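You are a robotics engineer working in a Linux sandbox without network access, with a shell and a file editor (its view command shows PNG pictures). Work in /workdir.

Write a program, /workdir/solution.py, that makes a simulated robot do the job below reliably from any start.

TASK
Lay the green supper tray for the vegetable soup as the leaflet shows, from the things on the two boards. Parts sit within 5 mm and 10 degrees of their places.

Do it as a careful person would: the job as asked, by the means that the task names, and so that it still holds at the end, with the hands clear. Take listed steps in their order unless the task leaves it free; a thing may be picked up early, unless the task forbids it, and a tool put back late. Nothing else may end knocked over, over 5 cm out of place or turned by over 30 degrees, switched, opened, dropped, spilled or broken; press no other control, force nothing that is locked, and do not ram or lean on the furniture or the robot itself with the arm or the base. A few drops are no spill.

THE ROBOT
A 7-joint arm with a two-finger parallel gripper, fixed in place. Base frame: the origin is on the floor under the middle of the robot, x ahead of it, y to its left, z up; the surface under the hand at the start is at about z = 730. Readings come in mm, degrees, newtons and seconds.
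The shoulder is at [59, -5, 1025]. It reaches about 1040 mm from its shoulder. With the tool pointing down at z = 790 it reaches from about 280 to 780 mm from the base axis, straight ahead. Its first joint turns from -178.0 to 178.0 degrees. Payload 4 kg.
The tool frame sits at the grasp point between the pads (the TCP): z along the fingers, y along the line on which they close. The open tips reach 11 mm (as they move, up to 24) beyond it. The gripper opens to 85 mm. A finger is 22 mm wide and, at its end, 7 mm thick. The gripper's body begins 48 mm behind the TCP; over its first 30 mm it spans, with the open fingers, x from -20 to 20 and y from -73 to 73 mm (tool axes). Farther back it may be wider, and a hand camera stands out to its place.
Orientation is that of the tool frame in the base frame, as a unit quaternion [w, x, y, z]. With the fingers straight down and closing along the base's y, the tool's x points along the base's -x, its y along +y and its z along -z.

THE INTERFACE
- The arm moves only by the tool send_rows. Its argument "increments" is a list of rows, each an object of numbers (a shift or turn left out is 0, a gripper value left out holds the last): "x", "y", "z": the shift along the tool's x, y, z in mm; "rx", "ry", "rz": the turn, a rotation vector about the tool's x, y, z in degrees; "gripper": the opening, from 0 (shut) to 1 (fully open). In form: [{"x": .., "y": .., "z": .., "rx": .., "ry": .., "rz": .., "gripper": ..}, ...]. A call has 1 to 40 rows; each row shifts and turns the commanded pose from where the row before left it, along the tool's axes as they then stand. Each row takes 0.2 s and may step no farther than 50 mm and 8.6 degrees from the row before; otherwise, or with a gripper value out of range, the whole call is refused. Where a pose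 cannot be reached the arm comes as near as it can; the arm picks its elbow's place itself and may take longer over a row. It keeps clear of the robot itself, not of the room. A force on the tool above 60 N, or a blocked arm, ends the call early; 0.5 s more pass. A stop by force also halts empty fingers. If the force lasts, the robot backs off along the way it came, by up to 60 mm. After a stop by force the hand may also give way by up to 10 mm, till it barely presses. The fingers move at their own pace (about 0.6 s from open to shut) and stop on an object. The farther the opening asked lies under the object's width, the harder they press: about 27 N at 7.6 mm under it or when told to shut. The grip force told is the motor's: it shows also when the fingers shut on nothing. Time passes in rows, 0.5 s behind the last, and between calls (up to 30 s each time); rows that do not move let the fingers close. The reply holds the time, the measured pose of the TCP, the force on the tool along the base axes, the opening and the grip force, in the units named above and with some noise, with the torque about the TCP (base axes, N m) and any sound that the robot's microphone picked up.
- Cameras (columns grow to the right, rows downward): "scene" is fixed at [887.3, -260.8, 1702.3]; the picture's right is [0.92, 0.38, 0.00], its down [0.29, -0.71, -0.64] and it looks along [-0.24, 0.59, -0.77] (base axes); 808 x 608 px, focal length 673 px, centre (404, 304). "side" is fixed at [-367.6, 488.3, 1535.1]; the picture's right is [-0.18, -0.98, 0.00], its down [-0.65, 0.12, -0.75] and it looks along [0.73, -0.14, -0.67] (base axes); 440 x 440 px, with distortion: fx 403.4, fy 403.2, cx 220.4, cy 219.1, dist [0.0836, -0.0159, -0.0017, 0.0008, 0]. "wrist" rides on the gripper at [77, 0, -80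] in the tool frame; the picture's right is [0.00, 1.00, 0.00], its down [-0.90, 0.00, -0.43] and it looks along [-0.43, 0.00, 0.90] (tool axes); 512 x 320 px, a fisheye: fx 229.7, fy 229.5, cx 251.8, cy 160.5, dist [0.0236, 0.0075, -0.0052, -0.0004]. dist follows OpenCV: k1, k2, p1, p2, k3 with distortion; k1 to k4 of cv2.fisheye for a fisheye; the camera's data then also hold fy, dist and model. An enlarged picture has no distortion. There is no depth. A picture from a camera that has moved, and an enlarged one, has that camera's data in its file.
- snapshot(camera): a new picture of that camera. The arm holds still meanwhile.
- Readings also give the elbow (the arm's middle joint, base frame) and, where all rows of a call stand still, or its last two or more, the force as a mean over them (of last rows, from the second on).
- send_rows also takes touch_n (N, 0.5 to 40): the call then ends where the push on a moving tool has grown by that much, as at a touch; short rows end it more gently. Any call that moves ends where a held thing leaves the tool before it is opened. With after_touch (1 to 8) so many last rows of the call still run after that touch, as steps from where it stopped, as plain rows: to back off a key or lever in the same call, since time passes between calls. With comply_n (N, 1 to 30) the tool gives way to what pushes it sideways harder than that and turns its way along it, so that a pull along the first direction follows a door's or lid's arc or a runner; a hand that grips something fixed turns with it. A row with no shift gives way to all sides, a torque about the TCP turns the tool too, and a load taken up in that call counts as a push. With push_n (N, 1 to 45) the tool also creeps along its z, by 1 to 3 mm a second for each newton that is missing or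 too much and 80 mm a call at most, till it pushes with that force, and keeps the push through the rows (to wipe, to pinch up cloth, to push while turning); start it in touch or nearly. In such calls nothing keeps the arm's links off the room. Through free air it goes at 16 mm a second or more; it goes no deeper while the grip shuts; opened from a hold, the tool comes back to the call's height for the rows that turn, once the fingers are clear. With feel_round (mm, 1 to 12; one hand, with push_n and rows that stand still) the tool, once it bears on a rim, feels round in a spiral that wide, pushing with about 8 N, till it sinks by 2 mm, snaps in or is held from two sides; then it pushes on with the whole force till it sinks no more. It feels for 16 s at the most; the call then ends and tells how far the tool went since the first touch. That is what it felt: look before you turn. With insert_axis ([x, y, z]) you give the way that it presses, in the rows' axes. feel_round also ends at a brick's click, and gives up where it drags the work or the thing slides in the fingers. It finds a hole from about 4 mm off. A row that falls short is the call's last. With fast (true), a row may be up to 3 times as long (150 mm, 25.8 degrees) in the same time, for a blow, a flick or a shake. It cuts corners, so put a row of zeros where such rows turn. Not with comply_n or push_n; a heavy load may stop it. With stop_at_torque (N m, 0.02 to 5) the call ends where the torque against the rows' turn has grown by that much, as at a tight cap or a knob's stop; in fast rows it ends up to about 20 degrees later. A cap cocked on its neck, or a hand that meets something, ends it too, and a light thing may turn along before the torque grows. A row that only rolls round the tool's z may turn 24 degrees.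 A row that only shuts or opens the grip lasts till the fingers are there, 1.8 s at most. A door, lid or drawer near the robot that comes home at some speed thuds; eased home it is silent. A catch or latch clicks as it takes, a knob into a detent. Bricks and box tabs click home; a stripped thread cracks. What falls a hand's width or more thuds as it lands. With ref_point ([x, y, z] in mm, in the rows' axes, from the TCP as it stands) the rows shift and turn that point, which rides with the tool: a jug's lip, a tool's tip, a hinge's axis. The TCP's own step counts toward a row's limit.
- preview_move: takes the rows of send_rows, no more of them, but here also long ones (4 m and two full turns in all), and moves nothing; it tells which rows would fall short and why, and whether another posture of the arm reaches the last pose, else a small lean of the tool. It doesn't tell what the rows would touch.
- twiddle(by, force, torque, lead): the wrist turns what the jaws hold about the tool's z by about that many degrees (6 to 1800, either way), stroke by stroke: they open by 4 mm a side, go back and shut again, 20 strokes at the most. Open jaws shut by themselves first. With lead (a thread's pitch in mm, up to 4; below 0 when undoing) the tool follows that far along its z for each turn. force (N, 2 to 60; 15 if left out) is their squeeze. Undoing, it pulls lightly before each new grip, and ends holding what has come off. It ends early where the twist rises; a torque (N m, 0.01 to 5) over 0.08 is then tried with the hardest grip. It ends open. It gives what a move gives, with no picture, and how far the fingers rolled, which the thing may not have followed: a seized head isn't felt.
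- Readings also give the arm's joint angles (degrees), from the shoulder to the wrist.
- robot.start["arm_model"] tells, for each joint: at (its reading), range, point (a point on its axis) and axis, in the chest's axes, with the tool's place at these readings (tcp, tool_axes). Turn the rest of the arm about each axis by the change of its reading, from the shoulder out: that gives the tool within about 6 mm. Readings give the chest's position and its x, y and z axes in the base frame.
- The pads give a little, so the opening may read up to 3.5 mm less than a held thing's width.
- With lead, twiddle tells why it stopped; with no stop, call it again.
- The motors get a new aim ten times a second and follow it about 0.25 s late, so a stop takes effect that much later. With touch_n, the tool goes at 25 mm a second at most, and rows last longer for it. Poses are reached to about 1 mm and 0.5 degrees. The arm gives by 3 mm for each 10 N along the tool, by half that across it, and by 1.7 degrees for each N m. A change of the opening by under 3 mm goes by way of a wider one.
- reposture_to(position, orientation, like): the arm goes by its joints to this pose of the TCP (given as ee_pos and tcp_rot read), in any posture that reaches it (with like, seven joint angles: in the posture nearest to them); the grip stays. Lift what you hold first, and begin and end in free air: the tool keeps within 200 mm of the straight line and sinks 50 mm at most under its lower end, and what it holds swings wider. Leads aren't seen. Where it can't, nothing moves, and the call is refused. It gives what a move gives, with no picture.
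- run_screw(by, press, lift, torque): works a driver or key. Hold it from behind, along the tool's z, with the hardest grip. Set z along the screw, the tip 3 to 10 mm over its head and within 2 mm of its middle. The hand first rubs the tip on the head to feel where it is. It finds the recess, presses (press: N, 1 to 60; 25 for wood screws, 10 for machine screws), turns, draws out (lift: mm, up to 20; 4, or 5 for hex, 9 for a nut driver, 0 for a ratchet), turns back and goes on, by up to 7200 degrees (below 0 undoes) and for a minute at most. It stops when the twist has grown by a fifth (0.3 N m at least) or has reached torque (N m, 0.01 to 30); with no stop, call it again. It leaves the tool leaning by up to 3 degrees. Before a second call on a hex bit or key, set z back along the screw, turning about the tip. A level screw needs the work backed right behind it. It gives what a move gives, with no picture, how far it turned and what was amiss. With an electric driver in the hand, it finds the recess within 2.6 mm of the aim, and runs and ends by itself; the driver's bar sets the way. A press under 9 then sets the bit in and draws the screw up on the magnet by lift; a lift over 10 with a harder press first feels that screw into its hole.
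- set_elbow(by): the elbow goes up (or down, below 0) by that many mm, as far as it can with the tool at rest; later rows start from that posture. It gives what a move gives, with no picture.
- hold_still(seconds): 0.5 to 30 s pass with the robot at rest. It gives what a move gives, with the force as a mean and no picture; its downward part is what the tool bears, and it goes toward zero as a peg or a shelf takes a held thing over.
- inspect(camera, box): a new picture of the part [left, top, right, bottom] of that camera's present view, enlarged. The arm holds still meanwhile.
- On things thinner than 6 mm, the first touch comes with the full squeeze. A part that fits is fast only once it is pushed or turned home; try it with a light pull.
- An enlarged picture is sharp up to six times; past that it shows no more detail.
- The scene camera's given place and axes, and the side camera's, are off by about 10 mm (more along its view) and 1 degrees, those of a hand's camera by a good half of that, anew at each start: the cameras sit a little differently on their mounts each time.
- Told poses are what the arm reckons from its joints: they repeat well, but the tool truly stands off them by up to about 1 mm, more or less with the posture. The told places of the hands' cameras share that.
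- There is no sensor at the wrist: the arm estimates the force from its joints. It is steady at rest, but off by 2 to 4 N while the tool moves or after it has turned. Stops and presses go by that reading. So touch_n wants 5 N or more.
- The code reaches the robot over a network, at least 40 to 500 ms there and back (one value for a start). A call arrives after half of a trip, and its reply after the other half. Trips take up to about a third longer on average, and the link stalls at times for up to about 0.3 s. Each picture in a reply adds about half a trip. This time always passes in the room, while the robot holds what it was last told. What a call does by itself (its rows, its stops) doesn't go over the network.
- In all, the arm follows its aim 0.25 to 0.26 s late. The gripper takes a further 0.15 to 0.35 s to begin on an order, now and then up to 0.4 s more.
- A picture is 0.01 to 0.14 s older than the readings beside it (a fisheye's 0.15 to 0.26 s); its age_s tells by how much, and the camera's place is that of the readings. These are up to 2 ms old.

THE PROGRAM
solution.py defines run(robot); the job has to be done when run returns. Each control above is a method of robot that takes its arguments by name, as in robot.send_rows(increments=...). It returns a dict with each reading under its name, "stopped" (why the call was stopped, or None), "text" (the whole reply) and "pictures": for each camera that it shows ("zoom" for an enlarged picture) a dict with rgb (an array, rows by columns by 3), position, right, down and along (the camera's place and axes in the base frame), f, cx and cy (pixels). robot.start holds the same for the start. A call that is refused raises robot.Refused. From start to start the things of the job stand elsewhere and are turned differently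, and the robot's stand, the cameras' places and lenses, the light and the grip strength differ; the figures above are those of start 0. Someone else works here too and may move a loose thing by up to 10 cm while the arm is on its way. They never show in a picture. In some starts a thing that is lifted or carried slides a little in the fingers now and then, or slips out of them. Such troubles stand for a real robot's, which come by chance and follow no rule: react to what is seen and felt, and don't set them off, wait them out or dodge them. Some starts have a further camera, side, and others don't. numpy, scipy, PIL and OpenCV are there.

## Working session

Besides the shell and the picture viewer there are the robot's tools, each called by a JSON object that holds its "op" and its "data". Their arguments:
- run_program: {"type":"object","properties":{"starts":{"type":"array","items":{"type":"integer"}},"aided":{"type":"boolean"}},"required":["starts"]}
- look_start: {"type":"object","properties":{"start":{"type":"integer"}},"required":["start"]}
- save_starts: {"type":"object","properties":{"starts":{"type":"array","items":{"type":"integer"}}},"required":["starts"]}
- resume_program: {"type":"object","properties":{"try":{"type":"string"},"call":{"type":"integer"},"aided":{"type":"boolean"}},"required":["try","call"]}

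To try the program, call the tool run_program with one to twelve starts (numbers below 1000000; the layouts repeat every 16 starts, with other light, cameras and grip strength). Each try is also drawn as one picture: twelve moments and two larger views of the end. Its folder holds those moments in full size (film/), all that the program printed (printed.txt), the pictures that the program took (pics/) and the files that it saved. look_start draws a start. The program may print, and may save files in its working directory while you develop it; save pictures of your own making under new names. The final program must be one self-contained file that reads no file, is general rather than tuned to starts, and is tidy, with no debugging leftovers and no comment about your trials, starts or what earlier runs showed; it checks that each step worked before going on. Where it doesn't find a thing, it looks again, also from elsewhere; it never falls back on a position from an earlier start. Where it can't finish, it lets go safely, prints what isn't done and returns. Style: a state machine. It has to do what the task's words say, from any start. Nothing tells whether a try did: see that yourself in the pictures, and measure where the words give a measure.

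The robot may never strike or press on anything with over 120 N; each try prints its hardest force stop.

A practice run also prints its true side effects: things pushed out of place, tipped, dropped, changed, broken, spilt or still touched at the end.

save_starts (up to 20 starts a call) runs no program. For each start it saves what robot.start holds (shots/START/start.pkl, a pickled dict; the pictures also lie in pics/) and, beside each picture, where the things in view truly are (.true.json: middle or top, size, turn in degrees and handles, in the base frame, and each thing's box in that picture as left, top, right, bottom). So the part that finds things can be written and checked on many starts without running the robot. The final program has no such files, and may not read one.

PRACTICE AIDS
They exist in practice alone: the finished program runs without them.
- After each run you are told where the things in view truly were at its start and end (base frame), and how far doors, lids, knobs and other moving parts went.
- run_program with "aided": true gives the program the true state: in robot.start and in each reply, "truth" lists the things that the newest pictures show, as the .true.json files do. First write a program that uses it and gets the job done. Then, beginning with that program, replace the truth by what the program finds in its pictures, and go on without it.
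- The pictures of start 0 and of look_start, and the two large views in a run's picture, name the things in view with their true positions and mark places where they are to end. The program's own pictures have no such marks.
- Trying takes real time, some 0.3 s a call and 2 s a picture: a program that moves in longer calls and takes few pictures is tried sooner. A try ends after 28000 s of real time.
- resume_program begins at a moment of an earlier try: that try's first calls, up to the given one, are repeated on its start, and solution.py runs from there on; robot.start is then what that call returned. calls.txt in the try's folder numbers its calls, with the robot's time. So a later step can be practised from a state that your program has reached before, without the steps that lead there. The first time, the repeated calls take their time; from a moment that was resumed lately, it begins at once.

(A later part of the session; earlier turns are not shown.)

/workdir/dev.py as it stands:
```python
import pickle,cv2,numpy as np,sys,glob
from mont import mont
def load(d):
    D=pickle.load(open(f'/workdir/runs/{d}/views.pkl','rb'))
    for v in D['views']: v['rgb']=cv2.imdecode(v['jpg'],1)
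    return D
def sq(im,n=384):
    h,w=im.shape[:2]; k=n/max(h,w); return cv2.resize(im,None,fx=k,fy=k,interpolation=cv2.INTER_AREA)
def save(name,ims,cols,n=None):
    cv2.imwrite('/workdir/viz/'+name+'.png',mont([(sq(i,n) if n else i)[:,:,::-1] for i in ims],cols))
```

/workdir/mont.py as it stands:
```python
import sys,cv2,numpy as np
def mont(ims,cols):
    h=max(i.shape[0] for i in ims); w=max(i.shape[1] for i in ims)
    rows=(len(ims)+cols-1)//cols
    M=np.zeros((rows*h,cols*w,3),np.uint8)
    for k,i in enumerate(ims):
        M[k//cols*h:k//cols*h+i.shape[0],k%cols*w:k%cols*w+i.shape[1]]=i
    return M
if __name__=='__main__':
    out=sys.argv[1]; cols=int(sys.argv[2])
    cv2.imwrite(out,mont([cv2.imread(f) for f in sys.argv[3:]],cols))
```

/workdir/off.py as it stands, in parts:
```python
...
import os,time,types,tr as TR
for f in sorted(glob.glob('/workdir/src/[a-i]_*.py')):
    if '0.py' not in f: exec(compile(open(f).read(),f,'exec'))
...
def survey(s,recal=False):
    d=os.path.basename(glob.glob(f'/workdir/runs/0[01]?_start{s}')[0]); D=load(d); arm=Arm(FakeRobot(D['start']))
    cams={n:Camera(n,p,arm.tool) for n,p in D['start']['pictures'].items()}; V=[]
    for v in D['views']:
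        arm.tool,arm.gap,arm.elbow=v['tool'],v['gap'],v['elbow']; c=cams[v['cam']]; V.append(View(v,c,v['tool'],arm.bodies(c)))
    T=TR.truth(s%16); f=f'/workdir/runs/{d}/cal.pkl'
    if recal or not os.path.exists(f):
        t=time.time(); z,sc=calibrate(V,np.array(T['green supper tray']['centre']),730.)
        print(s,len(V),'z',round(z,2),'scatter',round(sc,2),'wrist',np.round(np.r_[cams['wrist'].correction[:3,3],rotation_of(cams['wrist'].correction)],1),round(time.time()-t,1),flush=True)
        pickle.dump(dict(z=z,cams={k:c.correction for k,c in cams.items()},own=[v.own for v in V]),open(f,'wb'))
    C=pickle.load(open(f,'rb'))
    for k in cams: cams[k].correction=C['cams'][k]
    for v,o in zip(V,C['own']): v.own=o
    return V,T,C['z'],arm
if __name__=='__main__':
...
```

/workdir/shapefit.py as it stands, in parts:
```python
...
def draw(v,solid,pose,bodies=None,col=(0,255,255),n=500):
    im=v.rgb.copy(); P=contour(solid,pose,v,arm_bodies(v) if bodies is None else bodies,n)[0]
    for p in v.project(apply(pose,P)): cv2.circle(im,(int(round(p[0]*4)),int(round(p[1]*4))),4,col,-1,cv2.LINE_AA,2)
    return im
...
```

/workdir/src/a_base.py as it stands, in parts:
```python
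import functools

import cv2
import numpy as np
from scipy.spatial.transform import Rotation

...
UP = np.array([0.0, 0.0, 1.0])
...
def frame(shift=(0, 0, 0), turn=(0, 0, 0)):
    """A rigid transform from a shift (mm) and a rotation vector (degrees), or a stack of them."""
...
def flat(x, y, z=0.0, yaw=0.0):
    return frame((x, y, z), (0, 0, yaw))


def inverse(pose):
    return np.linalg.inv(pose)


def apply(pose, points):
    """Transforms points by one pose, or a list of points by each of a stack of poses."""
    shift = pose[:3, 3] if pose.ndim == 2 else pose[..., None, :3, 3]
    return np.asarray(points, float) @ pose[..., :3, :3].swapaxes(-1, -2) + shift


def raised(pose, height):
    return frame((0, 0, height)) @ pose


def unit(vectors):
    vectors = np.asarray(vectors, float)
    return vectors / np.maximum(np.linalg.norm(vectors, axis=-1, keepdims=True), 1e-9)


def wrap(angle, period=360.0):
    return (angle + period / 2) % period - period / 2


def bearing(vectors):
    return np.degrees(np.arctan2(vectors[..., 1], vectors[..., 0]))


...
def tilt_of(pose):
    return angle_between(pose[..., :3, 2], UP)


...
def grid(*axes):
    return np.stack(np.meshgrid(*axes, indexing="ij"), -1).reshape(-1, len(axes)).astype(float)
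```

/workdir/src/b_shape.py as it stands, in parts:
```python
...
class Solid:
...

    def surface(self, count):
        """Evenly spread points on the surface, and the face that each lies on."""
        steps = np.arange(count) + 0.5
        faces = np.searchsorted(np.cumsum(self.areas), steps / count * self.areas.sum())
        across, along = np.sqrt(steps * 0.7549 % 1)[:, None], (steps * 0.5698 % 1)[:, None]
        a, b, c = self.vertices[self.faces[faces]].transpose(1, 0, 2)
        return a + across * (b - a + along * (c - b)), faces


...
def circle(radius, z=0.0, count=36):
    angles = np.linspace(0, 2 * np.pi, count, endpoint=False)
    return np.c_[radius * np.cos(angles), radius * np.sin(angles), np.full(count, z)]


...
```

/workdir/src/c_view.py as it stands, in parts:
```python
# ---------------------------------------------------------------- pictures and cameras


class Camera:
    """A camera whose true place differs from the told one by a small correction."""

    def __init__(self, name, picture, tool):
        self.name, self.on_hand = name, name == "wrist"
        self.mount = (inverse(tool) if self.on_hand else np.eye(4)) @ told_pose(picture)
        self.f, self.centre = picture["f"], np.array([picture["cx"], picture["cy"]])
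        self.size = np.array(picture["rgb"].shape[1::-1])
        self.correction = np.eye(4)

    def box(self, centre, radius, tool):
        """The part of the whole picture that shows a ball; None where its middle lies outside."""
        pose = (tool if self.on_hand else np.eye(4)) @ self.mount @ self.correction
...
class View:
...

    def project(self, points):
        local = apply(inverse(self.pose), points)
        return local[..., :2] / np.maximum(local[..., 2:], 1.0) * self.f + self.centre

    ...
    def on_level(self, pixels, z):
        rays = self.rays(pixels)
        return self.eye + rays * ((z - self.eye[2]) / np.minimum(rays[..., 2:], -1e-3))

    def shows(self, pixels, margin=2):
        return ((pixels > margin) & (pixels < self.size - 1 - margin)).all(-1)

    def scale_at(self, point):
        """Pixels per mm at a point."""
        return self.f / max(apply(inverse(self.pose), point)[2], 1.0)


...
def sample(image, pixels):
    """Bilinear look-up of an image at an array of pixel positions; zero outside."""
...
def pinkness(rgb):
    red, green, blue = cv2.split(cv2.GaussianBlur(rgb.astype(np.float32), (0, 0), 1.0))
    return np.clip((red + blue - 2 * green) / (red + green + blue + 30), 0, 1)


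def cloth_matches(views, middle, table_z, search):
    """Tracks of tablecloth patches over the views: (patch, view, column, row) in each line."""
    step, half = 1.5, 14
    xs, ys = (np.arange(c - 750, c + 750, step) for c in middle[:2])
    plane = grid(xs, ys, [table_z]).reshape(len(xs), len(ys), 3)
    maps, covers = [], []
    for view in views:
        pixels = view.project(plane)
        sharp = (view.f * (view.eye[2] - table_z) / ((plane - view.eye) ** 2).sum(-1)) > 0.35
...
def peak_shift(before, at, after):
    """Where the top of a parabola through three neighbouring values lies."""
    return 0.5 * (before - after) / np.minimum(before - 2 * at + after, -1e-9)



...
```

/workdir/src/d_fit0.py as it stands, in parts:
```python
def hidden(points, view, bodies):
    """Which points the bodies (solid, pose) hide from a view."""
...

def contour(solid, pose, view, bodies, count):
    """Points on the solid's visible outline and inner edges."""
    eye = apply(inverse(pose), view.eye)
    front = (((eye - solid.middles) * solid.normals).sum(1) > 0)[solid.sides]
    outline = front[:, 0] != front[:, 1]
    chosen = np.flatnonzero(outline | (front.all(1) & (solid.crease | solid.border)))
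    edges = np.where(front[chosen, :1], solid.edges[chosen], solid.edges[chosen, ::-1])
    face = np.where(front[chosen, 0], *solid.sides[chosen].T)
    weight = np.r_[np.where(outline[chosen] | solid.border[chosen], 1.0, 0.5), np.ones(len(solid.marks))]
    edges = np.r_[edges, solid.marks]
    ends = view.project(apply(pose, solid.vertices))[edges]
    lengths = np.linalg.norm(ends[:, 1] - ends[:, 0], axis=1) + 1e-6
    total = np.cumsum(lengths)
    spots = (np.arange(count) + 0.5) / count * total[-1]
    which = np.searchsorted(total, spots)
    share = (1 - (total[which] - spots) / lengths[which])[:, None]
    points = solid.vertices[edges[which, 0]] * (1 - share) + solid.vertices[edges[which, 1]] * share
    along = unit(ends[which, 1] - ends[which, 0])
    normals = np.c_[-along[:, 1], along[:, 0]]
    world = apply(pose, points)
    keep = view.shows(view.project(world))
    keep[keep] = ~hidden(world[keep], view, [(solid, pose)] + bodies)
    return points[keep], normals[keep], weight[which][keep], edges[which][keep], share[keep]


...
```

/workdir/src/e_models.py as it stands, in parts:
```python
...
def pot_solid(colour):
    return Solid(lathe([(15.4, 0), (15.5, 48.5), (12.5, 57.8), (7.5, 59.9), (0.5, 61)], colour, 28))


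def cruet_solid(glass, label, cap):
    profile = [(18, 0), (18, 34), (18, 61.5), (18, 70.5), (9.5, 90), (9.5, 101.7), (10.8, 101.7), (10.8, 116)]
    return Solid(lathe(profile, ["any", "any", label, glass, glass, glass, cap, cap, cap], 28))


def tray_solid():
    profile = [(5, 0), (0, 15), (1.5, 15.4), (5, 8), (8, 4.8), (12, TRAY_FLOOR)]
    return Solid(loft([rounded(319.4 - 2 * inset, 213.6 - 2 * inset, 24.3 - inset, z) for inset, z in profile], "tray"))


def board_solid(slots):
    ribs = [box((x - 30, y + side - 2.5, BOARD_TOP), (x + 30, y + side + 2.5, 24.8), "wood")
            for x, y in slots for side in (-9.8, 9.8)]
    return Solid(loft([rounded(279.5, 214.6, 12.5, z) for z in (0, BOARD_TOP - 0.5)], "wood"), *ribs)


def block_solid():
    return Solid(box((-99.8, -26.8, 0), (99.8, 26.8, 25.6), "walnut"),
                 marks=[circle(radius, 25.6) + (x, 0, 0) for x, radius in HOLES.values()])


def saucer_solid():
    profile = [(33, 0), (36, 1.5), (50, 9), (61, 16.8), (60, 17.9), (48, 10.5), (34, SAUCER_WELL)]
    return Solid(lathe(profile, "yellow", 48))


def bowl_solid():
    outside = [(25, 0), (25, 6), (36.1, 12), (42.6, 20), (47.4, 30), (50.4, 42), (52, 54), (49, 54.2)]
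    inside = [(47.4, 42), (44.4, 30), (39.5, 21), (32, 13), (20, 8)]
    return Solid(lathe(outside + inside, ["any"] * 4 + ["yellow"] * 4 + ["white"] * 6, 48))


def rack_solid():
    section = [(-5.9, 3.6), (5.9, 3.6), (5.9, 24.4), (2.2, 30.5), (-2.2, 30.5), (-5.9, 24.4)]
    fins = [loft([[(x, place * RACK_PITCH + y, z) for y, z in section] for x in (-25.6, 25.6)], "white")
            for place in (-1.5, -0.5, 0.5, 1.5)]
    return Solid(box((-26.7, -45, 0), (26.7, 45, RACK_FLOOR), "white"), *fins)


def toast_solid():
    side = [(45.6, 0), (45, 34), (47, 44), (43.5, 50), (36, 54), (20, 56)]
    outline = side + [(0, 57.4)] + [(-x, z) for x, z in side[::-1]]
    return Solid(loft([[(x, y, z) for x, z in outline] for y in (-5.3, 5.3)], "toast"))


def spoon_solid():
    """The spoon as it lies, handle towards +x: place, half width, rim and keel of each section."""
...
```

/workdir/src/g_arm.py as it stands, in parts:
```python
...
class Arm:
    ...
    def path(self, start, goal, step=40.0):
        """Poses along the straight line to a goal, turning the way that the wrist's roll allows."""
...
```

```bash
cd /workdir && cat > col1.py <<'E'
from off import *
SOL={'green supper tray':tray_solid(),'cruet block':block_solid(),'olive oil cruet':cruet_solid('green','blue','red'),'almond oil cruet':cruet_solid('oil','purple','cap'),'salt pot':pot_solid('salt'),'pepper pot':pot_solid('black'),'yellow saucer':saucer_solid(),'yellow bowl':bowl_solid(),'toast rack':rack_solid(),'yellow spoon':spoon_solid()}
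for i in range(3): SOL[f'toast half{i}']=toast_solid()
def truthposes(T):
    out={}
    for k,t in T.items():
        if k in SOL:
            foot=9 if t['centre'][2]-t['size'][2]/2>735 or 'spoon' in k else 0
            out[k]=(SOL[k],flat(*t['centre'][:2],730+foot,t['yaw']),t['tilt'] if 'spoon' not in k else 0)
    out['boardR']=(board_solid(BOARD_SLOTS),raised(out['toast half1'][1],-9)@flat(-78,49),0)
    out['boardL']=(board_solid([]),raised(out['yellow spoon'][1],-9)@flat(57,68),0)
    return out
def cloth_white(rgb):
    sm=cv2.GaussianBlur(rgb.astype(np.float32),(0,0),1.0); p=pinkness(rgb)
    pink=((p>0.12)&(sm[...,2]>sm[...,1]*1.08)&(sm[...,0]>sm[...,1]*1.3)&(sm[...,0]>80)).astype(np.float32)
    near=cv2.blur(pink,(41,41))>0.08
    if near.sum()<3000: return None
    px=sm[near]; g=px[:,1]; return np.median(px[(g>np.percentile(g,60))&(g<np.percentile(g,90))],0)
if __name__=='__main__':
  exec(open('src/d_fit0.py').read())
  R=[]
  for s in range(16,32):
    V,T,z,arm=survey(s); P=truthposes(T); W={}
    for v in V:
        w=cloth_white(v.rgb); W.setdefault(v.camera.name,[]).append(w)
    if s<20: print(s,{k:[(int(w[1]),round(float(np.log(w[0]/w[1])),2),round(float(np.log(w[2]/w[1])),2)) for w in ws if w is not None] for k,ws in W.items()})
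    for v in V:
        w=cloth_white(v.rgb); sm=cv2.GaussianBlur(v.rgb.astype(np.float32),(0,0),1.0)
        for k,(S,pose,tl) in P.items():
            if tl>2: continue
            pts,f=S.surface(300); wp=apply(pose,pts); n=S.normals[f]@pose[:3,:3].T; px=v.project(wp)
            ok=v.shows(px)&((unit(v.eye-wp)*n).sum(1)>.45)
            if k=='boardL': ok&=(abs(pts[:,0])<120)&(abs(pts[:,1])<85)
            ok[ok]=~hidden(wp[ok],v,[(a,b) for a,b,_ in P.values()]+v.bodies)
            for c,pa in zip(sample(sm,px[ok]),S.paint[f][ok]): R.append((s,v.camera.name,k,pa,c,w))
  pickle.dump(R,open('/tmp/col.pkl','wb'))
E
python3 col1.py; cat > /tmp/v.py <<'E'
import pickle,numpy as np,cv2,sys
sys.path.insert(0,'/workdir')
from dev import *
R=[r for r in pickle.load(open('/tmp/col.pkl','rb')) if r[5] is not None]
key=np.array([r[3]+'/'+r[2].split()[-1][:5].rstrip('012') for r in R]); C=np.array([r[4] for r in R]); W=np.array([r[5] for r in R])
L=np.log((C+6)/(W+6)); F=np.c_[L[:,1],L[:,0]-L[:,1],L[:,1]-L[:,2]]
ims=[]
for k in sorted(set(key)):
    f=F[key==k]; print(k.ljust(14),len(f),*[np.round(np.percentile(f[:,i],[5,25,50,75,95]),2) for i in range(3)])
    im=np.full((300,520,3),255,np.uint8); col=np.clip(C[key==k]/W[key==k]*200,0,255).astype(np.uint8)
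    for i in range(2):
        cv2.line(im,(0,220),(520,220),(200,200,200)); cv2.line(im,(100,0),(100,300),(200,200,200)); cv2.line(im,(460,0),(460,300),(200,200,200))
    for (l,a,b),c in list(zip(f,col))[::max(1,len(f)//3000)]:
        cv2.circle(im,(int(100+a*120),int(220-b*120)),1,tuple(map(int,c*.8)),-1); cv2.circle(im,(int(460+l*80),int(220-b*120)),1,tuple(map(int,c*.8)),-1)
    cv2.putText(im,k,(5,15),0,.55,(0,0,0),1); cv2.rectangle(im,(0,0),(519,299),(0,0,0)); ims.append(im)
save('a',ims,4)
E
python3 /tmp/v.py
```

```text
16 {'wrist': [(187, 0.08, 0.05), (200, 0.08, 0.05), (200, 0.08, 0.05), (196, 0.08, 0.05), (182, 0.1, 0.05), (201, 0.08, 0.05), (202, 0.09, 0.06)], 'scene': [(172, 0.08, 0.05), (190, 0.05, 0.04), (171, 0.09, 0.05)], 'side': [(187, 0.09, 0.05), (202, 0.06, 0.04), (179, 0.09, 0.05)]}
17 {'wrist': [(164, 0.02, 0.12), (182, 0.03, 0.11), (167, 0.03, 0.11), (170, 0.02, 0.11), (174, 0.02, 0.12), (151, 0.02, 0.11), (152, 0.02, 0.11)], 'scene': [(173, 0.01, 0.12), (208, 0.02, 0.11), (171, 0.01, 0.12)], 'side': [(153, 0.06, 0.11), (186, 0.04, 0.1), (154, 0.05, 0.11)]}
18 {'wrist': [(156, 0.07, 0.04), (181, 0.07, 0.03), (184, 0.06, 0.03), (176, 0.08, 0.04), (143, 0.07, 0.04), (142, 0.07, 0.04), (143, 0.07, 0.04)], 'scene': [(173, 0.04, 0.04), (164, 0.04, 0.04), (163, 0.04, 0.04), (158, 0.04, 0.04)], 'side': [(167, 0.07, 0.04), (151, 0.08, 0.04), (153, 0.07, 0.04)]}
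19 {'wrist': [(192, 0.12, 0.01), (211, 0.1, -0.0), (200, 0.09, -0.0), (212, 0.1, 0.0), (192, 0.11, 0.0), (191, 0.11, -0.0), (197, 0.11, -0.0)], 'scene': [(228, 0.07, -0.01), (204, 0.08, -0.01), (212, 0.08, -0.01)], 'side': [(178, 0.08, 0.03), (158, 0.09, 0.03), (163, 0.09, 0.03), (165, 0.09, 0.03)]}
any/bowl       118 [-2.03 -1.74 -1.55 -1.35 -1.06] [0.1  0.25 0.31 0.34 0.39] [0.2  0.4  0.92 1.09 1.17]
any/cruet      3293 [-1.3  -1.01 -0.8  -0.56 -0.29] [-0.1   0.02  0.12  0.18  0.24] [0.   0.15 0.44 0.63 0.78]
black/pot      7220 [-1.57 -1.38 -1.23 -1.03 -0.48] [-0.06 -0.02  0.04  0.13  0.21] [-0.03  0.01  0.05  0.18  0.4 ]
blue/cruet     1515 [-1.64 -1.44 -1.3  -1.03 -0.5 ] [-0.24 -0.19 -0.13 -0.06  0.04] [-0.42 -0.35 -0.22 -0.04  0.18]
cap/cruet      1264 [-0.51 -0.16  0.04  0.21  0.31] [-0.09 -0.05 -0.02  0.01  0.07] [0.04 0.06 0.08 0.11 0.25]
green/cruet    2492 [-1.26 -1.02 -0.87 -0.75 -0.64] [-0.35 -0.28 -0.21 -0.12  0.12] [0.21 0.44 0.59 0.71 0.88]
oil/cruet      2420 [-0.64 -0.37 -0.2  -0.05  0.1 ] [-0.    0.02  0.03  0.06  0.13] [0.36 0.6  0.68 0.72 0.78]
purple/cruet   1267 [-1.75 -1.58 -1.41 -1.05 -0.58] [0.13 0.28 0.48 0.56 0.6 ] [-0.64 -0.57 -0.4  -0.1   0.22]
red/cruet      1167 [-1.33 -1.09 -0.91 -0.76 -0.36] [0.16 0.37 0.49 0.54 0.57] [0.12 0.31 0.4  0.46 0.51]
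salt/pot       7777 [-0.59 -0.27 -0.09  0.07  0.23] [-0.07 -0.03 -0.01  0.02  0.09] [0.04 0.07 0.09 0.12 0.21]
toast/half     9212 [-0.99 -0.62 -0.36 -0.24 -0.13] [0.15 0.19 0.21 0.24 0.29] [0.45 0.55 0.61 0.7  0.81]
tray/tray      19809 [-0.77 -0.58 -0.48 -0.4  -0.29] [-0.61 -0.58 -0.55 -0.5  -0.38] [0.14 0.18 0.19 0.2  0.21]
walnut/block   8956 [-2.09 -1.48 -1.15 -0.96 -0.72] [0.12 0.22 0.27 0.32 0.4 ] [0.12 0.23 0.3  0.38 0.5 ]
white/bowl     5934 [-0.42 -0.17 -0.04  0.08  0.19] [-0.05 -0.04 -0.03 -0.02 -0.  ] [0.09 0.1  0.11 0.13 0.17]
white/rack     7725 [-0.7  -0.45 -0.26 -0.06  0.14] [-0.05 -0.03 -0.02  0.    0.08] [0.08 0.1  0.11 0.14 0.24]
wood/board     15414 [-0.99 -0.53 -0.38 -0.26 -0.12] [0.13 0.15 0.18 0.2  0.23] [0.31 0.37 0.4  0.43 0.48]
yellow/bowl    2192 [-0.83 -0.59 -0.43 -0.23  0.03] [0.02 0.1  0.17 0.21 0.26] [0.21 0.45 0.67 0.93 1.13]
yellow/sauce   6918 [-0.32 -0.15 -0.07 -0.02  0.07] [0.08 0.13 0.14 0.15 0.16] [0.49 0.99 1.09 1.14 1.2 ]
yellow/spoon   12902 [-0.46 -0.29 -0.17 -0.09  0.06] [0.07 0.14 0.15 0.17 0.21] [0.42 0.82 1.   1.12 1.29]
```

View /workdir/viz/a.png

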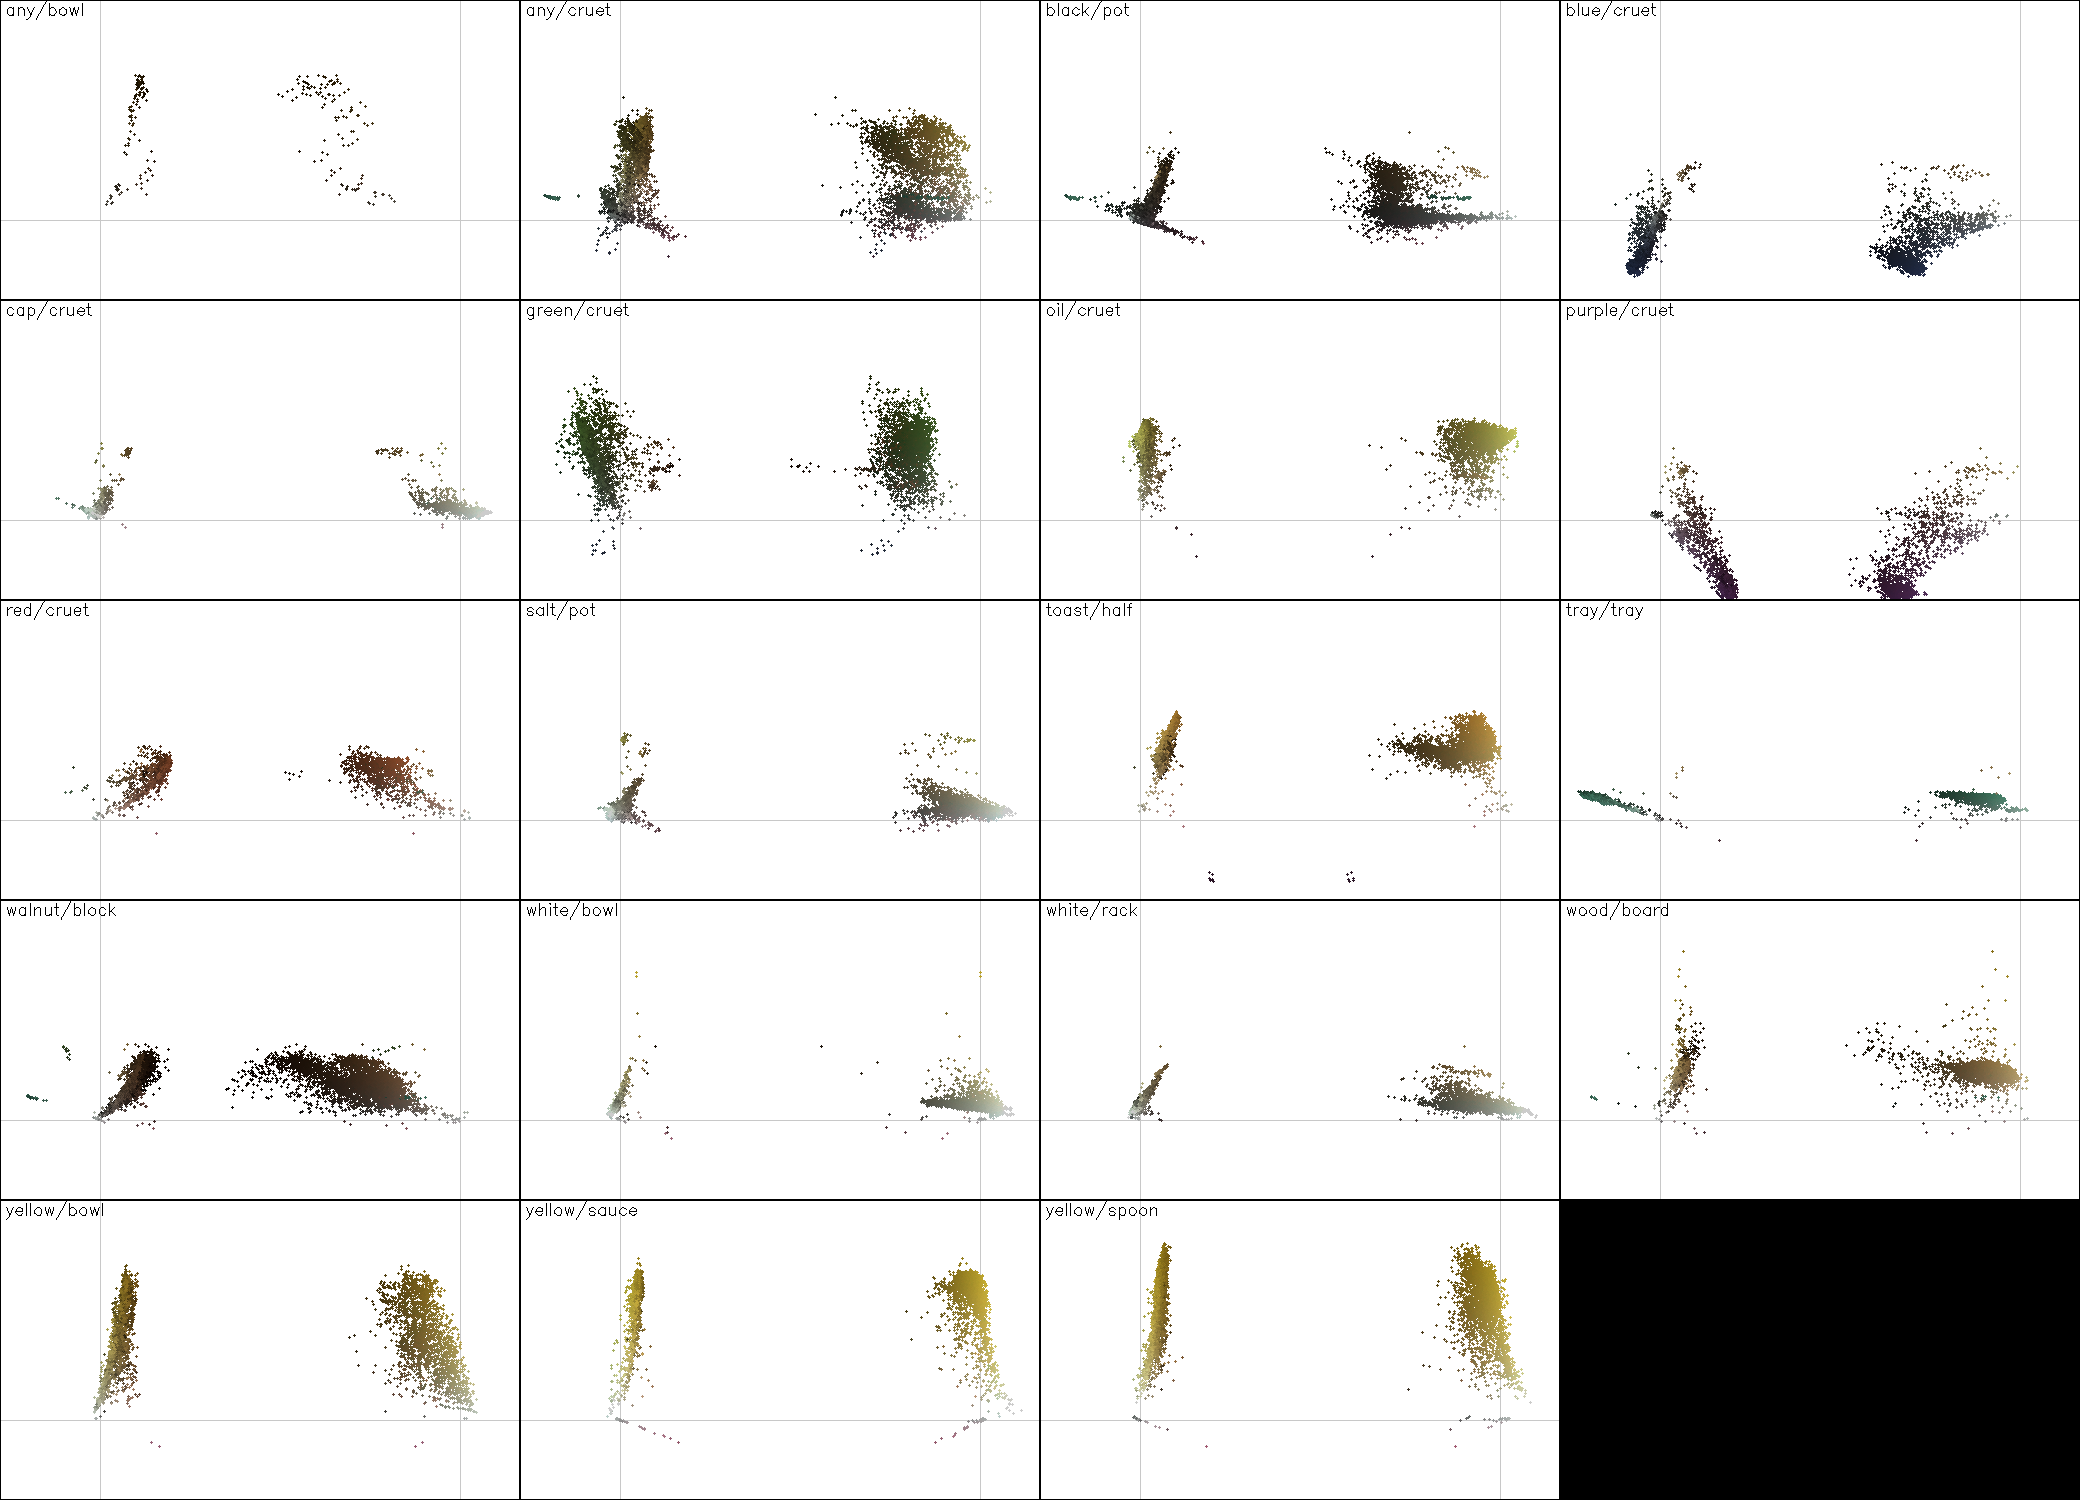

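```bash
cd /workdir && rm -f src/d_fit0.py.bak && mv src/d_fit0.py exp/d_fit0.py && python3 - <<'E'
s=open('/workdir/src/c_view.py').read()
s=s.replace('''# ---------------------------------------------------------------- pictures and cameras

''','''# ---------------------------------------------------------------- pictures and cameras

# Against the cloth's white: log brightness, red over green, green over blue; then their spreads.
COLOURS = {"cloth": (-0.10, 0.02, 0.00, 0.35, 0.040, 0.035), "pink": (-0.45, 0.30, -0.14, 0.35, 0.200, 0.090),
           "white": (-0.15, -0.02, 0.11, 0.32, 0.045, 0.050), "black": (-1.35, 0.03, 0.05, 0.40, 0.080, 0.080),
           "wood": (-0.42, 0.18, 0.40, 0.30, 0.040, 0.065), "walnut": (-1.25, 0.27, 0.30, 0.45, 0.080, 0.110),
           "toast": (-0.45, 0.22, 0.62, 0.32, 0.045, 0.100), "yellow": (-0.22, 0.145, 1.00, 0.30, 0.045, 0.220),
           "oil": (-0.20, 0.035, 0.66, 0.28, 0.035, 0.120), "green": (-0.90, -0.22, 0.58, 0.30, 0.100, 0.200),
           "tray": (-0.50, -0.54, 0.19, 0.35, 0.110, 0.060), "blue": (-1.30, -0.15, -0.27, 0.35, 0.080, 0.150),
           "red": (-0.92, 0.49, 0.40, 0.28, 0.080, 0.090), "purple": (-1.40, 0.46, -0.45, 0.35, 0.140, 0.180)}

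''')
s=s.replace('''        self.correction = np.eye(4)

    def box''','''        self.correction = np.eye(4)
        self.white = cloth_white([picture["rgb"]])

    def box''')
s=s.replace('''    def project(self, points):''','''    @functools.cached_property
    def colours(self):
        """For each named colour, how surely each pixel has it (0 to 255)."""
        smooth = cv2.GaussianBlur(self.rgb.astype(np.float32), (0, 0), 1.1)
        red, green, blue = cv2.split(np.log((smooth + 6) / (self.camera.white + 6)))
        features = (green, red - green, green - blue)
        odds = np.array([np.exp(-0.5 * sum(((feature - mean) / spread) ** 2
                                           for feature, mean, spread in zip(features, model[:3], model[3:])))
                         for model in COLOURS.values()])
        return dict(zip(COLOURS, (255 * odds / (odds.sum(0) + 0.01)).astype(np.uint8)))

    def colour_at(self, paints, pixels):
        """How surely the pixels have the colours named for their first axis; unknown colours count half."""
        found = np.full(pixels.shape[:-1], 0.5)
        for paint in COLOURS.keys() & set(paints):
            found[paints == paint] = sample(self.colours[paint], pixels[paints == paint]) / 255
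        return found

    def project(self, points):''')
s=s.replace('''def cloth_matches(''','''def cloth_white(pictures):
    """The colour of the bright ground between the cloth's pink flowers."""
    grounds = []
    for rgb in pictures:
        smooth = cv2.GaussianBlur(rgb.astype(np.float32), (0, 0), 0.8)
        red, green, blue = cv2.split(smooth)
        flowers = (pinkness(rgb) > 0.1) & (blue > 1.06 * green) & (red > 1.25 * green) & (red > 80)
        grounds.append(smooth[cv2.blur(flowers.astype(np.float32), (25, 25)) > 0.08])
    ground = np.concatenate(grounds)
    if len(ground) < 500:
        return np.full(3, 180, np.float32)
    low, high = np.percentile(ground[:, 1], (60, 90))
    return np.median(ground[(ground[:, 1] >= low) & (ground[:, 1] <= high)], axis=0)


def cloth_matches(''')
open('/workdir/src/c_view.py','w').write(s)
s=open('/workdir/src/a_base.py').read()
s=s.replace("from scipy.spatial.transform","from scipy import ndimage\nfrom scipy.spatial.transform")
open('/workdir/src/a_base.py','w').write(s)
old=open('/workdir/exp/d_fit0.py').read()
hid=old[:old.index('def contour')]
new='''# ---------------------------------------------------------------- matching solids to pictures

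Sighting = collections.namedtuple("Sighting", "pose support fill seen")
Sighting.__doc__ = "A fitted pose: the share of its edges and colours that pictures bear out, and how many views show it."
SCATTER = np.r_[np.zeros((1, 6)), np.random.default_rng(0).normal(size=(63, 6))]


'''+hid+'''def contour(solid, pose, view, bodies, count=160):
    """Visible points on the solid's edges: place, outward normal in the picture, colour, weight, whether a border."""
    eye = apply(inverse(pose), view.eye)
    front = (((eye - solid.middles) * solid.normals).sum(1) > 0)[solid.sides]
    border = (front[:, 0] != front[:, 1]) | (front.all(1) & solid.border)
    chosen = np.flatnonzero(border | (front.all(1) & solid.crease))
    edges = np.r_[np.where(front[chosen, :1], solid.edges[chosen], solid.edges[chosen, ::-1]), solid.marks]
    faces = np.r_[np.where(front[chosen, 0], *solid.sides[chosen].T), np.zeros(len(solid.marks), int)]
    weights = np.r_[np.where(border[chosen], 1.0, 0.4), np.ones(len(solid.marks))]
    border = np.r_[border[chosen], np.zeros(len(solid.marks), bool)]
    corners = apply(pose, solid.vertices)[edges]
    spans = np.diff(view.project(corners), axis=1)[:, 0]
    lengths = np.linalg.norm(spans, axis=1) + 1e-6
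    ends = np.cumsum(lengths)
    spots = (np.arange(count) + 0.5) / count * ends[-1]
    which = np.searchsorted(ends, spots)
    share = ((ends[which] - spots) / lengths[which])[:, None]
    points = corners[which, 0] * share + corners[which, 1] * (1 - share)
    keep = view.shows(view.project(points))
    keep[keep] = ~hidden(points[keep], view, [(solid, pose)] + bodies + view.bodies)
    which = which[keep]
    return points[keep], unit(spans[which, ::-1] * (-1, 1)), solid.paint[faces[which]], weights[which], border[which]


def edge_candidates(view, pixels, normals, paints, border, scale, reach):
    """The likeliest edges within reach (mm) along each normal: their offsets (mm) and merits (0 to 1)."""
    depth, sharpness = max(round(1.8 * scale), 2), max(0.3 * scale, 1.1)
    offsets = np.arange(-int(reach * scale) - 2 * depth, int(reach * scale) + 2 * depth + 1)
    spots = pixels[:, None] + offsets[:, None] * normals[:, None]
    sideways = (normals[:, ::-1] * (1, -1))[:, None] * sharpness
    rgb = np.mean([sample(view.rgb, spots + k * sideways) for k in (-2, -1, 0, 1, 2)], axis=0, dtype=np.float32)
    grey = rgb.mean(2, keepdims=True)
    slope = ndimage.gaussian_filter1d(2.5 * rgb - 1.5 * grey, sharpness, axis=1, order=1) * sharpness
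    strength = np.linalg.norm(slope / (ndimage.uniform_filter1d(grey, 2 * depth + 1, axis=1) + 15), axis=2)
    colour = ndimage.uniform_filter1d(view.colour_at(paints, spots), depth | 1, axis=1)
    inside, outside = np.roll(colour, depth, axis=1), np.roll(colour, -depth, axis=1)
    agreement = np.where(border[:, None], inside * (1 - 0.5 * outside), np.maximum(inside, outside))
    before, after = np.roll(strength, 1, axis=1), np.roll(strength, -1, axis=1)
    peaks = (strength > before) & (strength >= after) & (abs(offsets) <= reach * scale) & view.shows(spots, 4)
    merits = peaks * strength ** 2 / (strength ** 2 + 0.05 ** 2) * (0.3 + 0.7 * agreement)
    places = (offsets + peak_shift(before, strength, after).clip(-1, 1)) / scale
    best = np.argsort(-merits, axis=1)[:, :5]
    return np.take_along_axis(places, best, 1), np.take_along_axis(merits, best, 1)


def edge_system(solid, pose, views, bodies, pivot, reach):
    """Edge candidates of all views, and how each edge point moves with the pose and with its view's own error."""
    nudges = pivot @ frame(*(0.1 * np.eye(6)).reshape(6, 2, 3).swapaxes(0, 1)) @ inverse(pivot)
    rows = []
    for k, view in enumerate(views):
        points, normals, paints, weights, border = contour(solid, pose, view, bodies)
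        if len(points) < 8:
            continue
        pixels, scale = view.project(points), view.scale_at(points.mean(0))
        slopes = np.zeros((len(points), 6 + 2 * len(views)))
        slopes[:, :6] = ((view.project(apply(nudges, points)) - pixels) * normals).sum(2).T / (0.1 * scale)
        slopes[:, 6 + 2 * k:8 + 2 * k] = normals * (0.3 if view.camera.on_hand else 0.9)
        candidates = edge_candidates(view, pixels, normals, paints, border, scale, max(reach, 4 / scale))
        rows.append((slopes, *candidates, weights * min(scale, 1.5), np.full(len(points), 0.7 / scale)))
    return [np.concatenate(column) for column in zip(*rows)]


def fit(solid, guess, views, bodies, spread, pivot=None):
    """The pose that suits the views best; spread gives the guess's doubt along and about the pivot's axes."""
    pivot = frame(guess[:3, 3]) if pivot is None else pivot
    spread = np.array(spread, float)
    stiffness = np.r_[spread ** -2, np.ones(2 * len(views))]
    doubt = spread[:3].max() + np.radians(spread[3:].max()) * solid.radius / 2
    change, pose, support = np.zeros(6), guess, 0.0
    for reach, scatter in ((min(2.5 * doubt + 2, 28), 1.0), (min(doubt + 2, 7), 0.2), (2.5, 0.0)):
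        system = edge_system(solid, pose, views, bodies, pivot, reach)
        if not system:
            return Sighting(guess, 0.0, 0.0, 0.0)
        slopes, places, merits, weights, grain = system
        starts = SCATTER[:int(63 * scatter) + 1] * spread * scatter
        values = np.pad(starts, ((0, 0), (0, 2 * len(views))))
        anchor = np.r_[change, np.zeros(2 * len(views))]
        for tolerance in np.geomspace(reach / 2.5, max(reach / 12, 0.5), 6):
            width = np.hypot(tolerance, grain)
            gaps = (places - (values @ slopes.T)[..., None]).astype(np.float32)
            pulls = merits * np.exp(-0.5 * (gaps / width[:, None]) ** 2)
            best = pulls.argmax(2)[..., None]
            gap, pull = (np.take_along_axis(table, best, 2)[..., 0] for table in (gaps, pulls))
            weighted = slopes.T * (pull * weights / (4 * np.hypot(0.5, width / 3) ** 2))[:, None]
            drive = weighted @ gap[..., None] - (stiffness * (values + anchor))[..., None]
            values = values + np.linalg.solve(weighted @ slopes + np.diag(stiffness), drive)[..., 0]
        supports = pull @ weights / weights.sum()
        winner = (supports - 0.002 * (stiffness * (values + anchor) ** 2)[:, :6].sum(1)).argmax()
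        change, support = change + values[winner, :6], supports[winner]
        pose = pivot @ frame(values[winner, :3], values[winner, 3:6]) @ inverse(pivot) @ pose
    return Sighting(pose, support, *colour_fill(solid, pose, views, bodies))


def colour_fill(solid, pose, views, bodies):
    """How well the solid's visible surface has its colours, and the sum of its visible shares over the views."""
    points, faces = solid.surface(200)
    points, normals = apply(pose, points), solid.normals[faces] @ pose[:3, :3].T
    total = weight = seen = 0.0
    for view in views:
        facing = (unit(view.eye - points) * normals).sum(1).clip(0) * (solid.paint[faces] != "any")
        facing[facing > 0] *= ~hidden(points[facing > 0], view, [(solid, pose)])
        pixels = view.project(points)
        visible = facing * view.shows(pixels)
        visible[visible > 0] *= ~hidden(points[visible > 0], view, bodies + view.bodies)
        total += visible @ view.colour_at(solid.paint[faces], pixels)
        weight += visible.sum()
        seen += visible.sum() / max(facing.sum(), 1e-6)
    return total / max(weight, 1e-6), seen


def colour_volume(paints, views, points):
    """How far all views that show a point agree that it has one of the colours."""
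    logs, counts = np.zeros(points.shape[:-1], np.float32), np.zeros(points.shape[:-1], np.float32)
    middle = points.reshape(-1, 3).mean(0)
    for view in views:
        coarse = grid(*(np.arange(4, size, 8) for size in view.size[::-1]))[:, ::-1]
        clear = ~hidden(view.on_level(coarse, middle[2]), view, view.bodies)
        clear = cv2.resize(clear.reshape(len(range(4, view.size[1], 8)), -1).astype(np.float32), tuple(view.size))
        share = cv2.blur(sum(view.colours[paint] / np.float32(255) for paint in paints), (5, 5))
        found = sample(np.dstack([np.log(share + 0.1) * clear, clear]), view.project(points))
        logs += found[..., 0]
        counts += found[..., 1]
    return np.exp((logs + 0.3 * np.log(0.1)) / (counts + 0.3))


def proposals(solid, attitudes, views, region, half, levels, cell=5.0):
    """Rough poses in a region (its frame and half sizes) where the colours form the solid's shape, best first."""
    points, faces = solid.surface(120)
    normals, paints = solid.normals[faces], set(solid.paint) & COLOURS.keys()
    painted = np.isin(solid.paint[faces], list(paints))
    around = points + 10 * normals
    around = around[np.linalg.norm(around[:, None] - solid.cloud[::8], axis=2).min(1) > 8]
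    probes = apply(attitudes, np.r_[(points - 2 * normals)[painted], around])
    pad = int(abs(probes[..., :2]).max() / cell) + 2
    counts = [int(2 * side / cell) + 1 for side in half]
    axes = [(np.arange(-pad, count + pad) * cell - side) for count, side in zip(counts, half)]
    axes.append(np.arange(0, probes[..., 2].max() + max(levels) + cell, cell))
    volume = colour_volume(paints, views, apply(region, grid(*axes)).reshape(*map(len, axes), 3))
    volume = np.ascontiguousarray(volume.transpose(2, 0, 1))
    trials = [raised(attitude, level) for level in levels for attitude in attitudes]
    scores = np.zeros((len(trials), *counts), np.float32)
    for score, spots in zip(scores, np.concatenate([probes + level * UP for level in levels])):
        signs = np.where(np.arange(len(spots)) < painted.sum(), 1.0, -0.7) * (spots[:, 2] > min(levels) - cell)
        signs /= np.where(signs > 0, (signs > 0).sum(), max((signs < 0).sum(), 1))
        for sign, (i, j, k) in zip(signs.tolist(), np.round(spots / cell).astype(int) + (pad, pad, 0)):
            score += sign * volume[max(k, 0), i:i + counts[0], j:j + counts[1]]
    best = scores.max(0)
    tops = np.argwhere((best == ndimage.maximum_filter(best, 5)) & (best > max(0.4 * best.max(), 0.03)))
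    return [region @ flat(i * cell - half[0], j * cell - half[1]) @ trials[scores[:, i, j].argmax()]
            for i, j in sorted(tops.tolist(), key=lambda top: -best[tuple(top)])]

'''
open('/workdir/src/d_fit.py','w').write(new)
s=open('/workdir/src/a_base.py').read().replace("import functools\n","import collections\nimport functools\n")
open('/workdir/src/a_base.py','w').write(s)
s=open('/workdir/src/b_shape.py').read()
s=s.replace('''    def surface(self, count):''','''    @functools.cached_property
    def cloud(self):
        """Points about a millimetre and a half apart all over the surface."""
        return self.surface(int(self.areas.sum() / 2))[0]

    def surface(self, count):''')
open('/workdir/src/b_shape.py','w').write(s)
s=open('/workdir/off.py').read()
s=s.replace("    return V,T,C['z'],arm","    for c in cams.values(): c.white=cloth_white([v.rgb for v in V if v.camera is c])\n    return V,T,C['z'],arm")
s=s.replace("if __name__","""def draw(v,solid,pose,bodies=(),im=None,col=(0,255,255),n=400):
    im=v.rgb.copy() if im is None else im
    for p in v.project(contour(solid,pose,v,list(bodies),n)[0]): cv2.circle(im,(int(round(p[0]*4)),int(round(p[1]*4))),3,col,-1,cv2.LINE_AA,2)
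    return im
def crop(v,im,c,r,n=300):
    p=v.project(c); k=v.scale_at(c)*r; M=np.array([[n/2/k,0,n/2-p[0]*n/2/k],[0,n/2/k,n/2-p[1]*n/2/k]]); return cv2.warpAffine(im,M,(n,n))
if __name__""")
open('/workdir/off.py','w').write(s)
s=open('/workdir/col1.py').read().replace("'oil','purple','cap'","'oil','purple','white'").replace("pot_solid('salt')","pot_solid('white')")
s=s[:s.index('def cloth_white')]
open('/workdir/col1.py','w').write(s)
E
cat > det1.py <<'E'
from col1 import *
def att(period): return np.array([flat(0,0,0,y) for y in np.arange(0,max(period,1),10)])
PER={'green supper tray':180,'boardR':360,'boardL':180,'cruet block':180,'toast rack':180,'yellow spoon':360,'toast half1':180}
for s in map(int,sys.argv[1:]):
    V,T,z,arm=survey(s); P=truthposes(T); F=P['green supper tray'][1]; t0=time.time(); [v.colours for v in V]; print('start',s,round(time.time()-t0,1))
    for k,(S,pose,tl) in P.items():
        if k in('toast half0','toast half2'): continue
        t0=time.time(); pr=proposals(S,att(PER.get(k,0)),V,F@flat(0,50),(560,230),[0] if 'board' in k or 'tray' in k else [5]); t1=time.time()
        c=lambda p: apply(p,S.centre); d=[np.linalg.norm((c(p)-c(pose))[:2]) for p in pr]; out=[]
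        for p in pr[:3]:
            vs=sorted(V,key=lambda v:-v.scale_at(c(p))*v.shows(v.project(c(p))))[:6]
            r=fit(S,p,vs,[],(4,4,4,5,5,5 if k in PER else .01)); out.append(f"{np.round(c(r.pose)-c(pose),1)} y{wrap(bearing(r.pose[:3,0])-bearing(pose[:3,0]),PER.get(k,.01)):.1f} t{tilt_of(r.pose):.1f}/{tl} s{r.support:.2f} f{r.fill:.2f} n{r.seen:.1f}" if np.linalg.norm(c(r.pose)-c(pose))<20 else f"X s{r.support:.2f} f{r.fill:.2f}")
        print(' ',k[-10:].ljust(10),len(pr),'rank',int(np.argmin(d)),round(min(d)),f'{t1-t0:.1f}+{time.time()-t1:.1f}s',' | '.join(out))
E
python3 det1.py 16 25
```

```text
start 16 0.3
  upper tray 36 rank 0 0 0.6+0.3s [ 0.5  1.2 -0.6] y-0.3 t0.8/0 s0.53 f0.91 n4.9 | [-5.4  7.5 -3. ] y-0.7 t1.6/0 s0.50 f0.93 n4.6 | [-4.9  6.8 -2.3] y-0.7 t1.6/0 s0.51 f0.94 n4.6
  ruet block 5 rank 0 6 0.5+0.3s [ 0.3  0.7 -0.5] y-0.1 t0.3/0 s0.77 f0.79 n5.6 | X s0.36 f0.58 | X s0.12 f0.42
   oil cruet 1 rank 0 3 0.5+0.1s [ 0.7  0.9 -1.1] y0.0 t0.6/0 s0.46 f0.73 n6.0
  salt pot   22 rank 0 1 0.4+0.4s [0.9 0.2 0.5] y0.0 t1.1/0 s0.54 f0.77 n6.0 | X s0.31 f0.90 | X s0.32 f0.85
  pepper pot 10 rank 0 2 0.4+0.3s [-0.3  0.3 -1.3] y-0.0 t1.3/0 s0.53 f0.55 n4.8 | X s0.16 f0.41 | X s0.09 f0.45
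   oil cruet 24 rank 0 2 0.5+0.2s [ 0.6  0.8 -1. ] y0.0 t0.2/0 s0.56 f0.77 n6.0 | X s0.09 f0.14 | X s0.09 f0.12
  low saucer 4 rank 0 19 0.2+0.3s [ 0.5  0.7 -0.2] y0.0 t0.7/0 s0.63 f0.88 n5.3 | X s0.10 f0.17 | X s0.10 f0.18
  ellow bowl 136 rank 13 22 0.4+0.2s X s0.11 f0.51 | X s0.18 f0.30 | X s0.09 f0.54
  toast rack 17 rank 0 2 0.4+0.3s [-0.2  1.1 -0.4] y-0.1 t0.4/0 s0.58 f0.86 n6.0 | X s0.13 f0.66 | X s0.13 f0.67
  oast half1 3 rank 1 9 0.5+0.3s X s0.45 f0.60 | [ 0.3  1.6 -1. ] y0.1 t1.7/0 s0.46 f0.53 n5.0 | X s0.48 f0.45
  llow spoon 7 rank 1 5 0.4+0.3s X s0.12 f0.96 | [ 0.3  1.4 -0.9] y-0.3 t1.2/0 s0.75 f0.80 n6.0 | X s0.26 f0.60
  boardR     145 rank 3 20 0.5+0.4s X s0.08 f0.25 | X s0.07 f0.32 | X s0.07 f0.32
  boardL     192 rank 10 14 0.4+0.4s X s0.31 f0.39 | X s0.22 f0.39 | X s0.09 f0.40
start 25 0.3
  upper tray 35 rank 0 22 0.4+0.2s X s0.53 f0.96 | X s0.26 f0.85 | X s0.27 f0.75
  ruet block 4 rank 0 4 0.4+0.3s [-2.1 -0.6  0.2] y-0.3 t0.5/0 s0.73 f0.75 n5.6 | X s0.38 f0.58 | X s0.36 f0.64
   oil cruet 1 rank 0 6 0.8+0.1s [-2.1 -0.8  0.8] y-0.0 t1.2/0 s0.43 f0.65 n3.5
  salt pot   26 rank 0 1 0.4+0.2s [-1.2  0.8  0.7] y0.0 t3.2/0 s0.60 f0.79 n6.0 | X s0.29 f0.74 | X s0.28 f0.71
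  pepper pot 4 rank 0 1 0.4+0.2s [-2.3  1.1 -0.6] y0.0 t2.7/0 s0.41 f0.45 n5.0 | X s0.10 f0.40 | X s0.28 f0.19
   oil cruet 30 rank 0 4 0.6+0.3s [-1.1  0.  -0. ] y0.0 t0.5/0 s0.57 f0.77 n6.0 | X s0.10 f0.07 | X s0.11 f0.10
  low saucer 1 rank 0 38 0.3+0.1s X s0.17 f0.63
  ellow bowl 126 rank 24 23 0.4+0.2s X s0.13 f0.51 | X s0.11 f0.51 | X s0.12 f0.48
  toast rack 12 rank 0 2 0.4+0.2s [-0.3 -1.   1. ] y-0.2 t1.4/0 s0.52 f0.85 n6.0 | X s0.15 f0.62 | X s0.42 f0.69
  oast half1 4 rank 1 9 0.5+0.3s X s0.45 f0.73 | [-1.4 -0.4  0.4] y-0.3 t0.4/0 s0.36 f0.64 n5.5 | X s0.39 f0.55
  llow spoon 8 rank 3 8 0.4+0.4s X s0.20 f0.87 | X s0.18 f0.94 | X s0.18 f0.65
  boardR     149 rank 77 13 0.7+0.3s X s0.09 f0.47 | X s0.09 f0.54 | X s0.07 f0.43
  boardL     120 rank 2 9 0.4+0.3s X s0.11 f0.51 | [0.2 1.7 2.6] y0.1 t1.8/0 s0.35 f0.53 n6.0 | [0.3 1.8 2.7] y0.1 t1.8/0 s0.35 f0.53 n6.0
```

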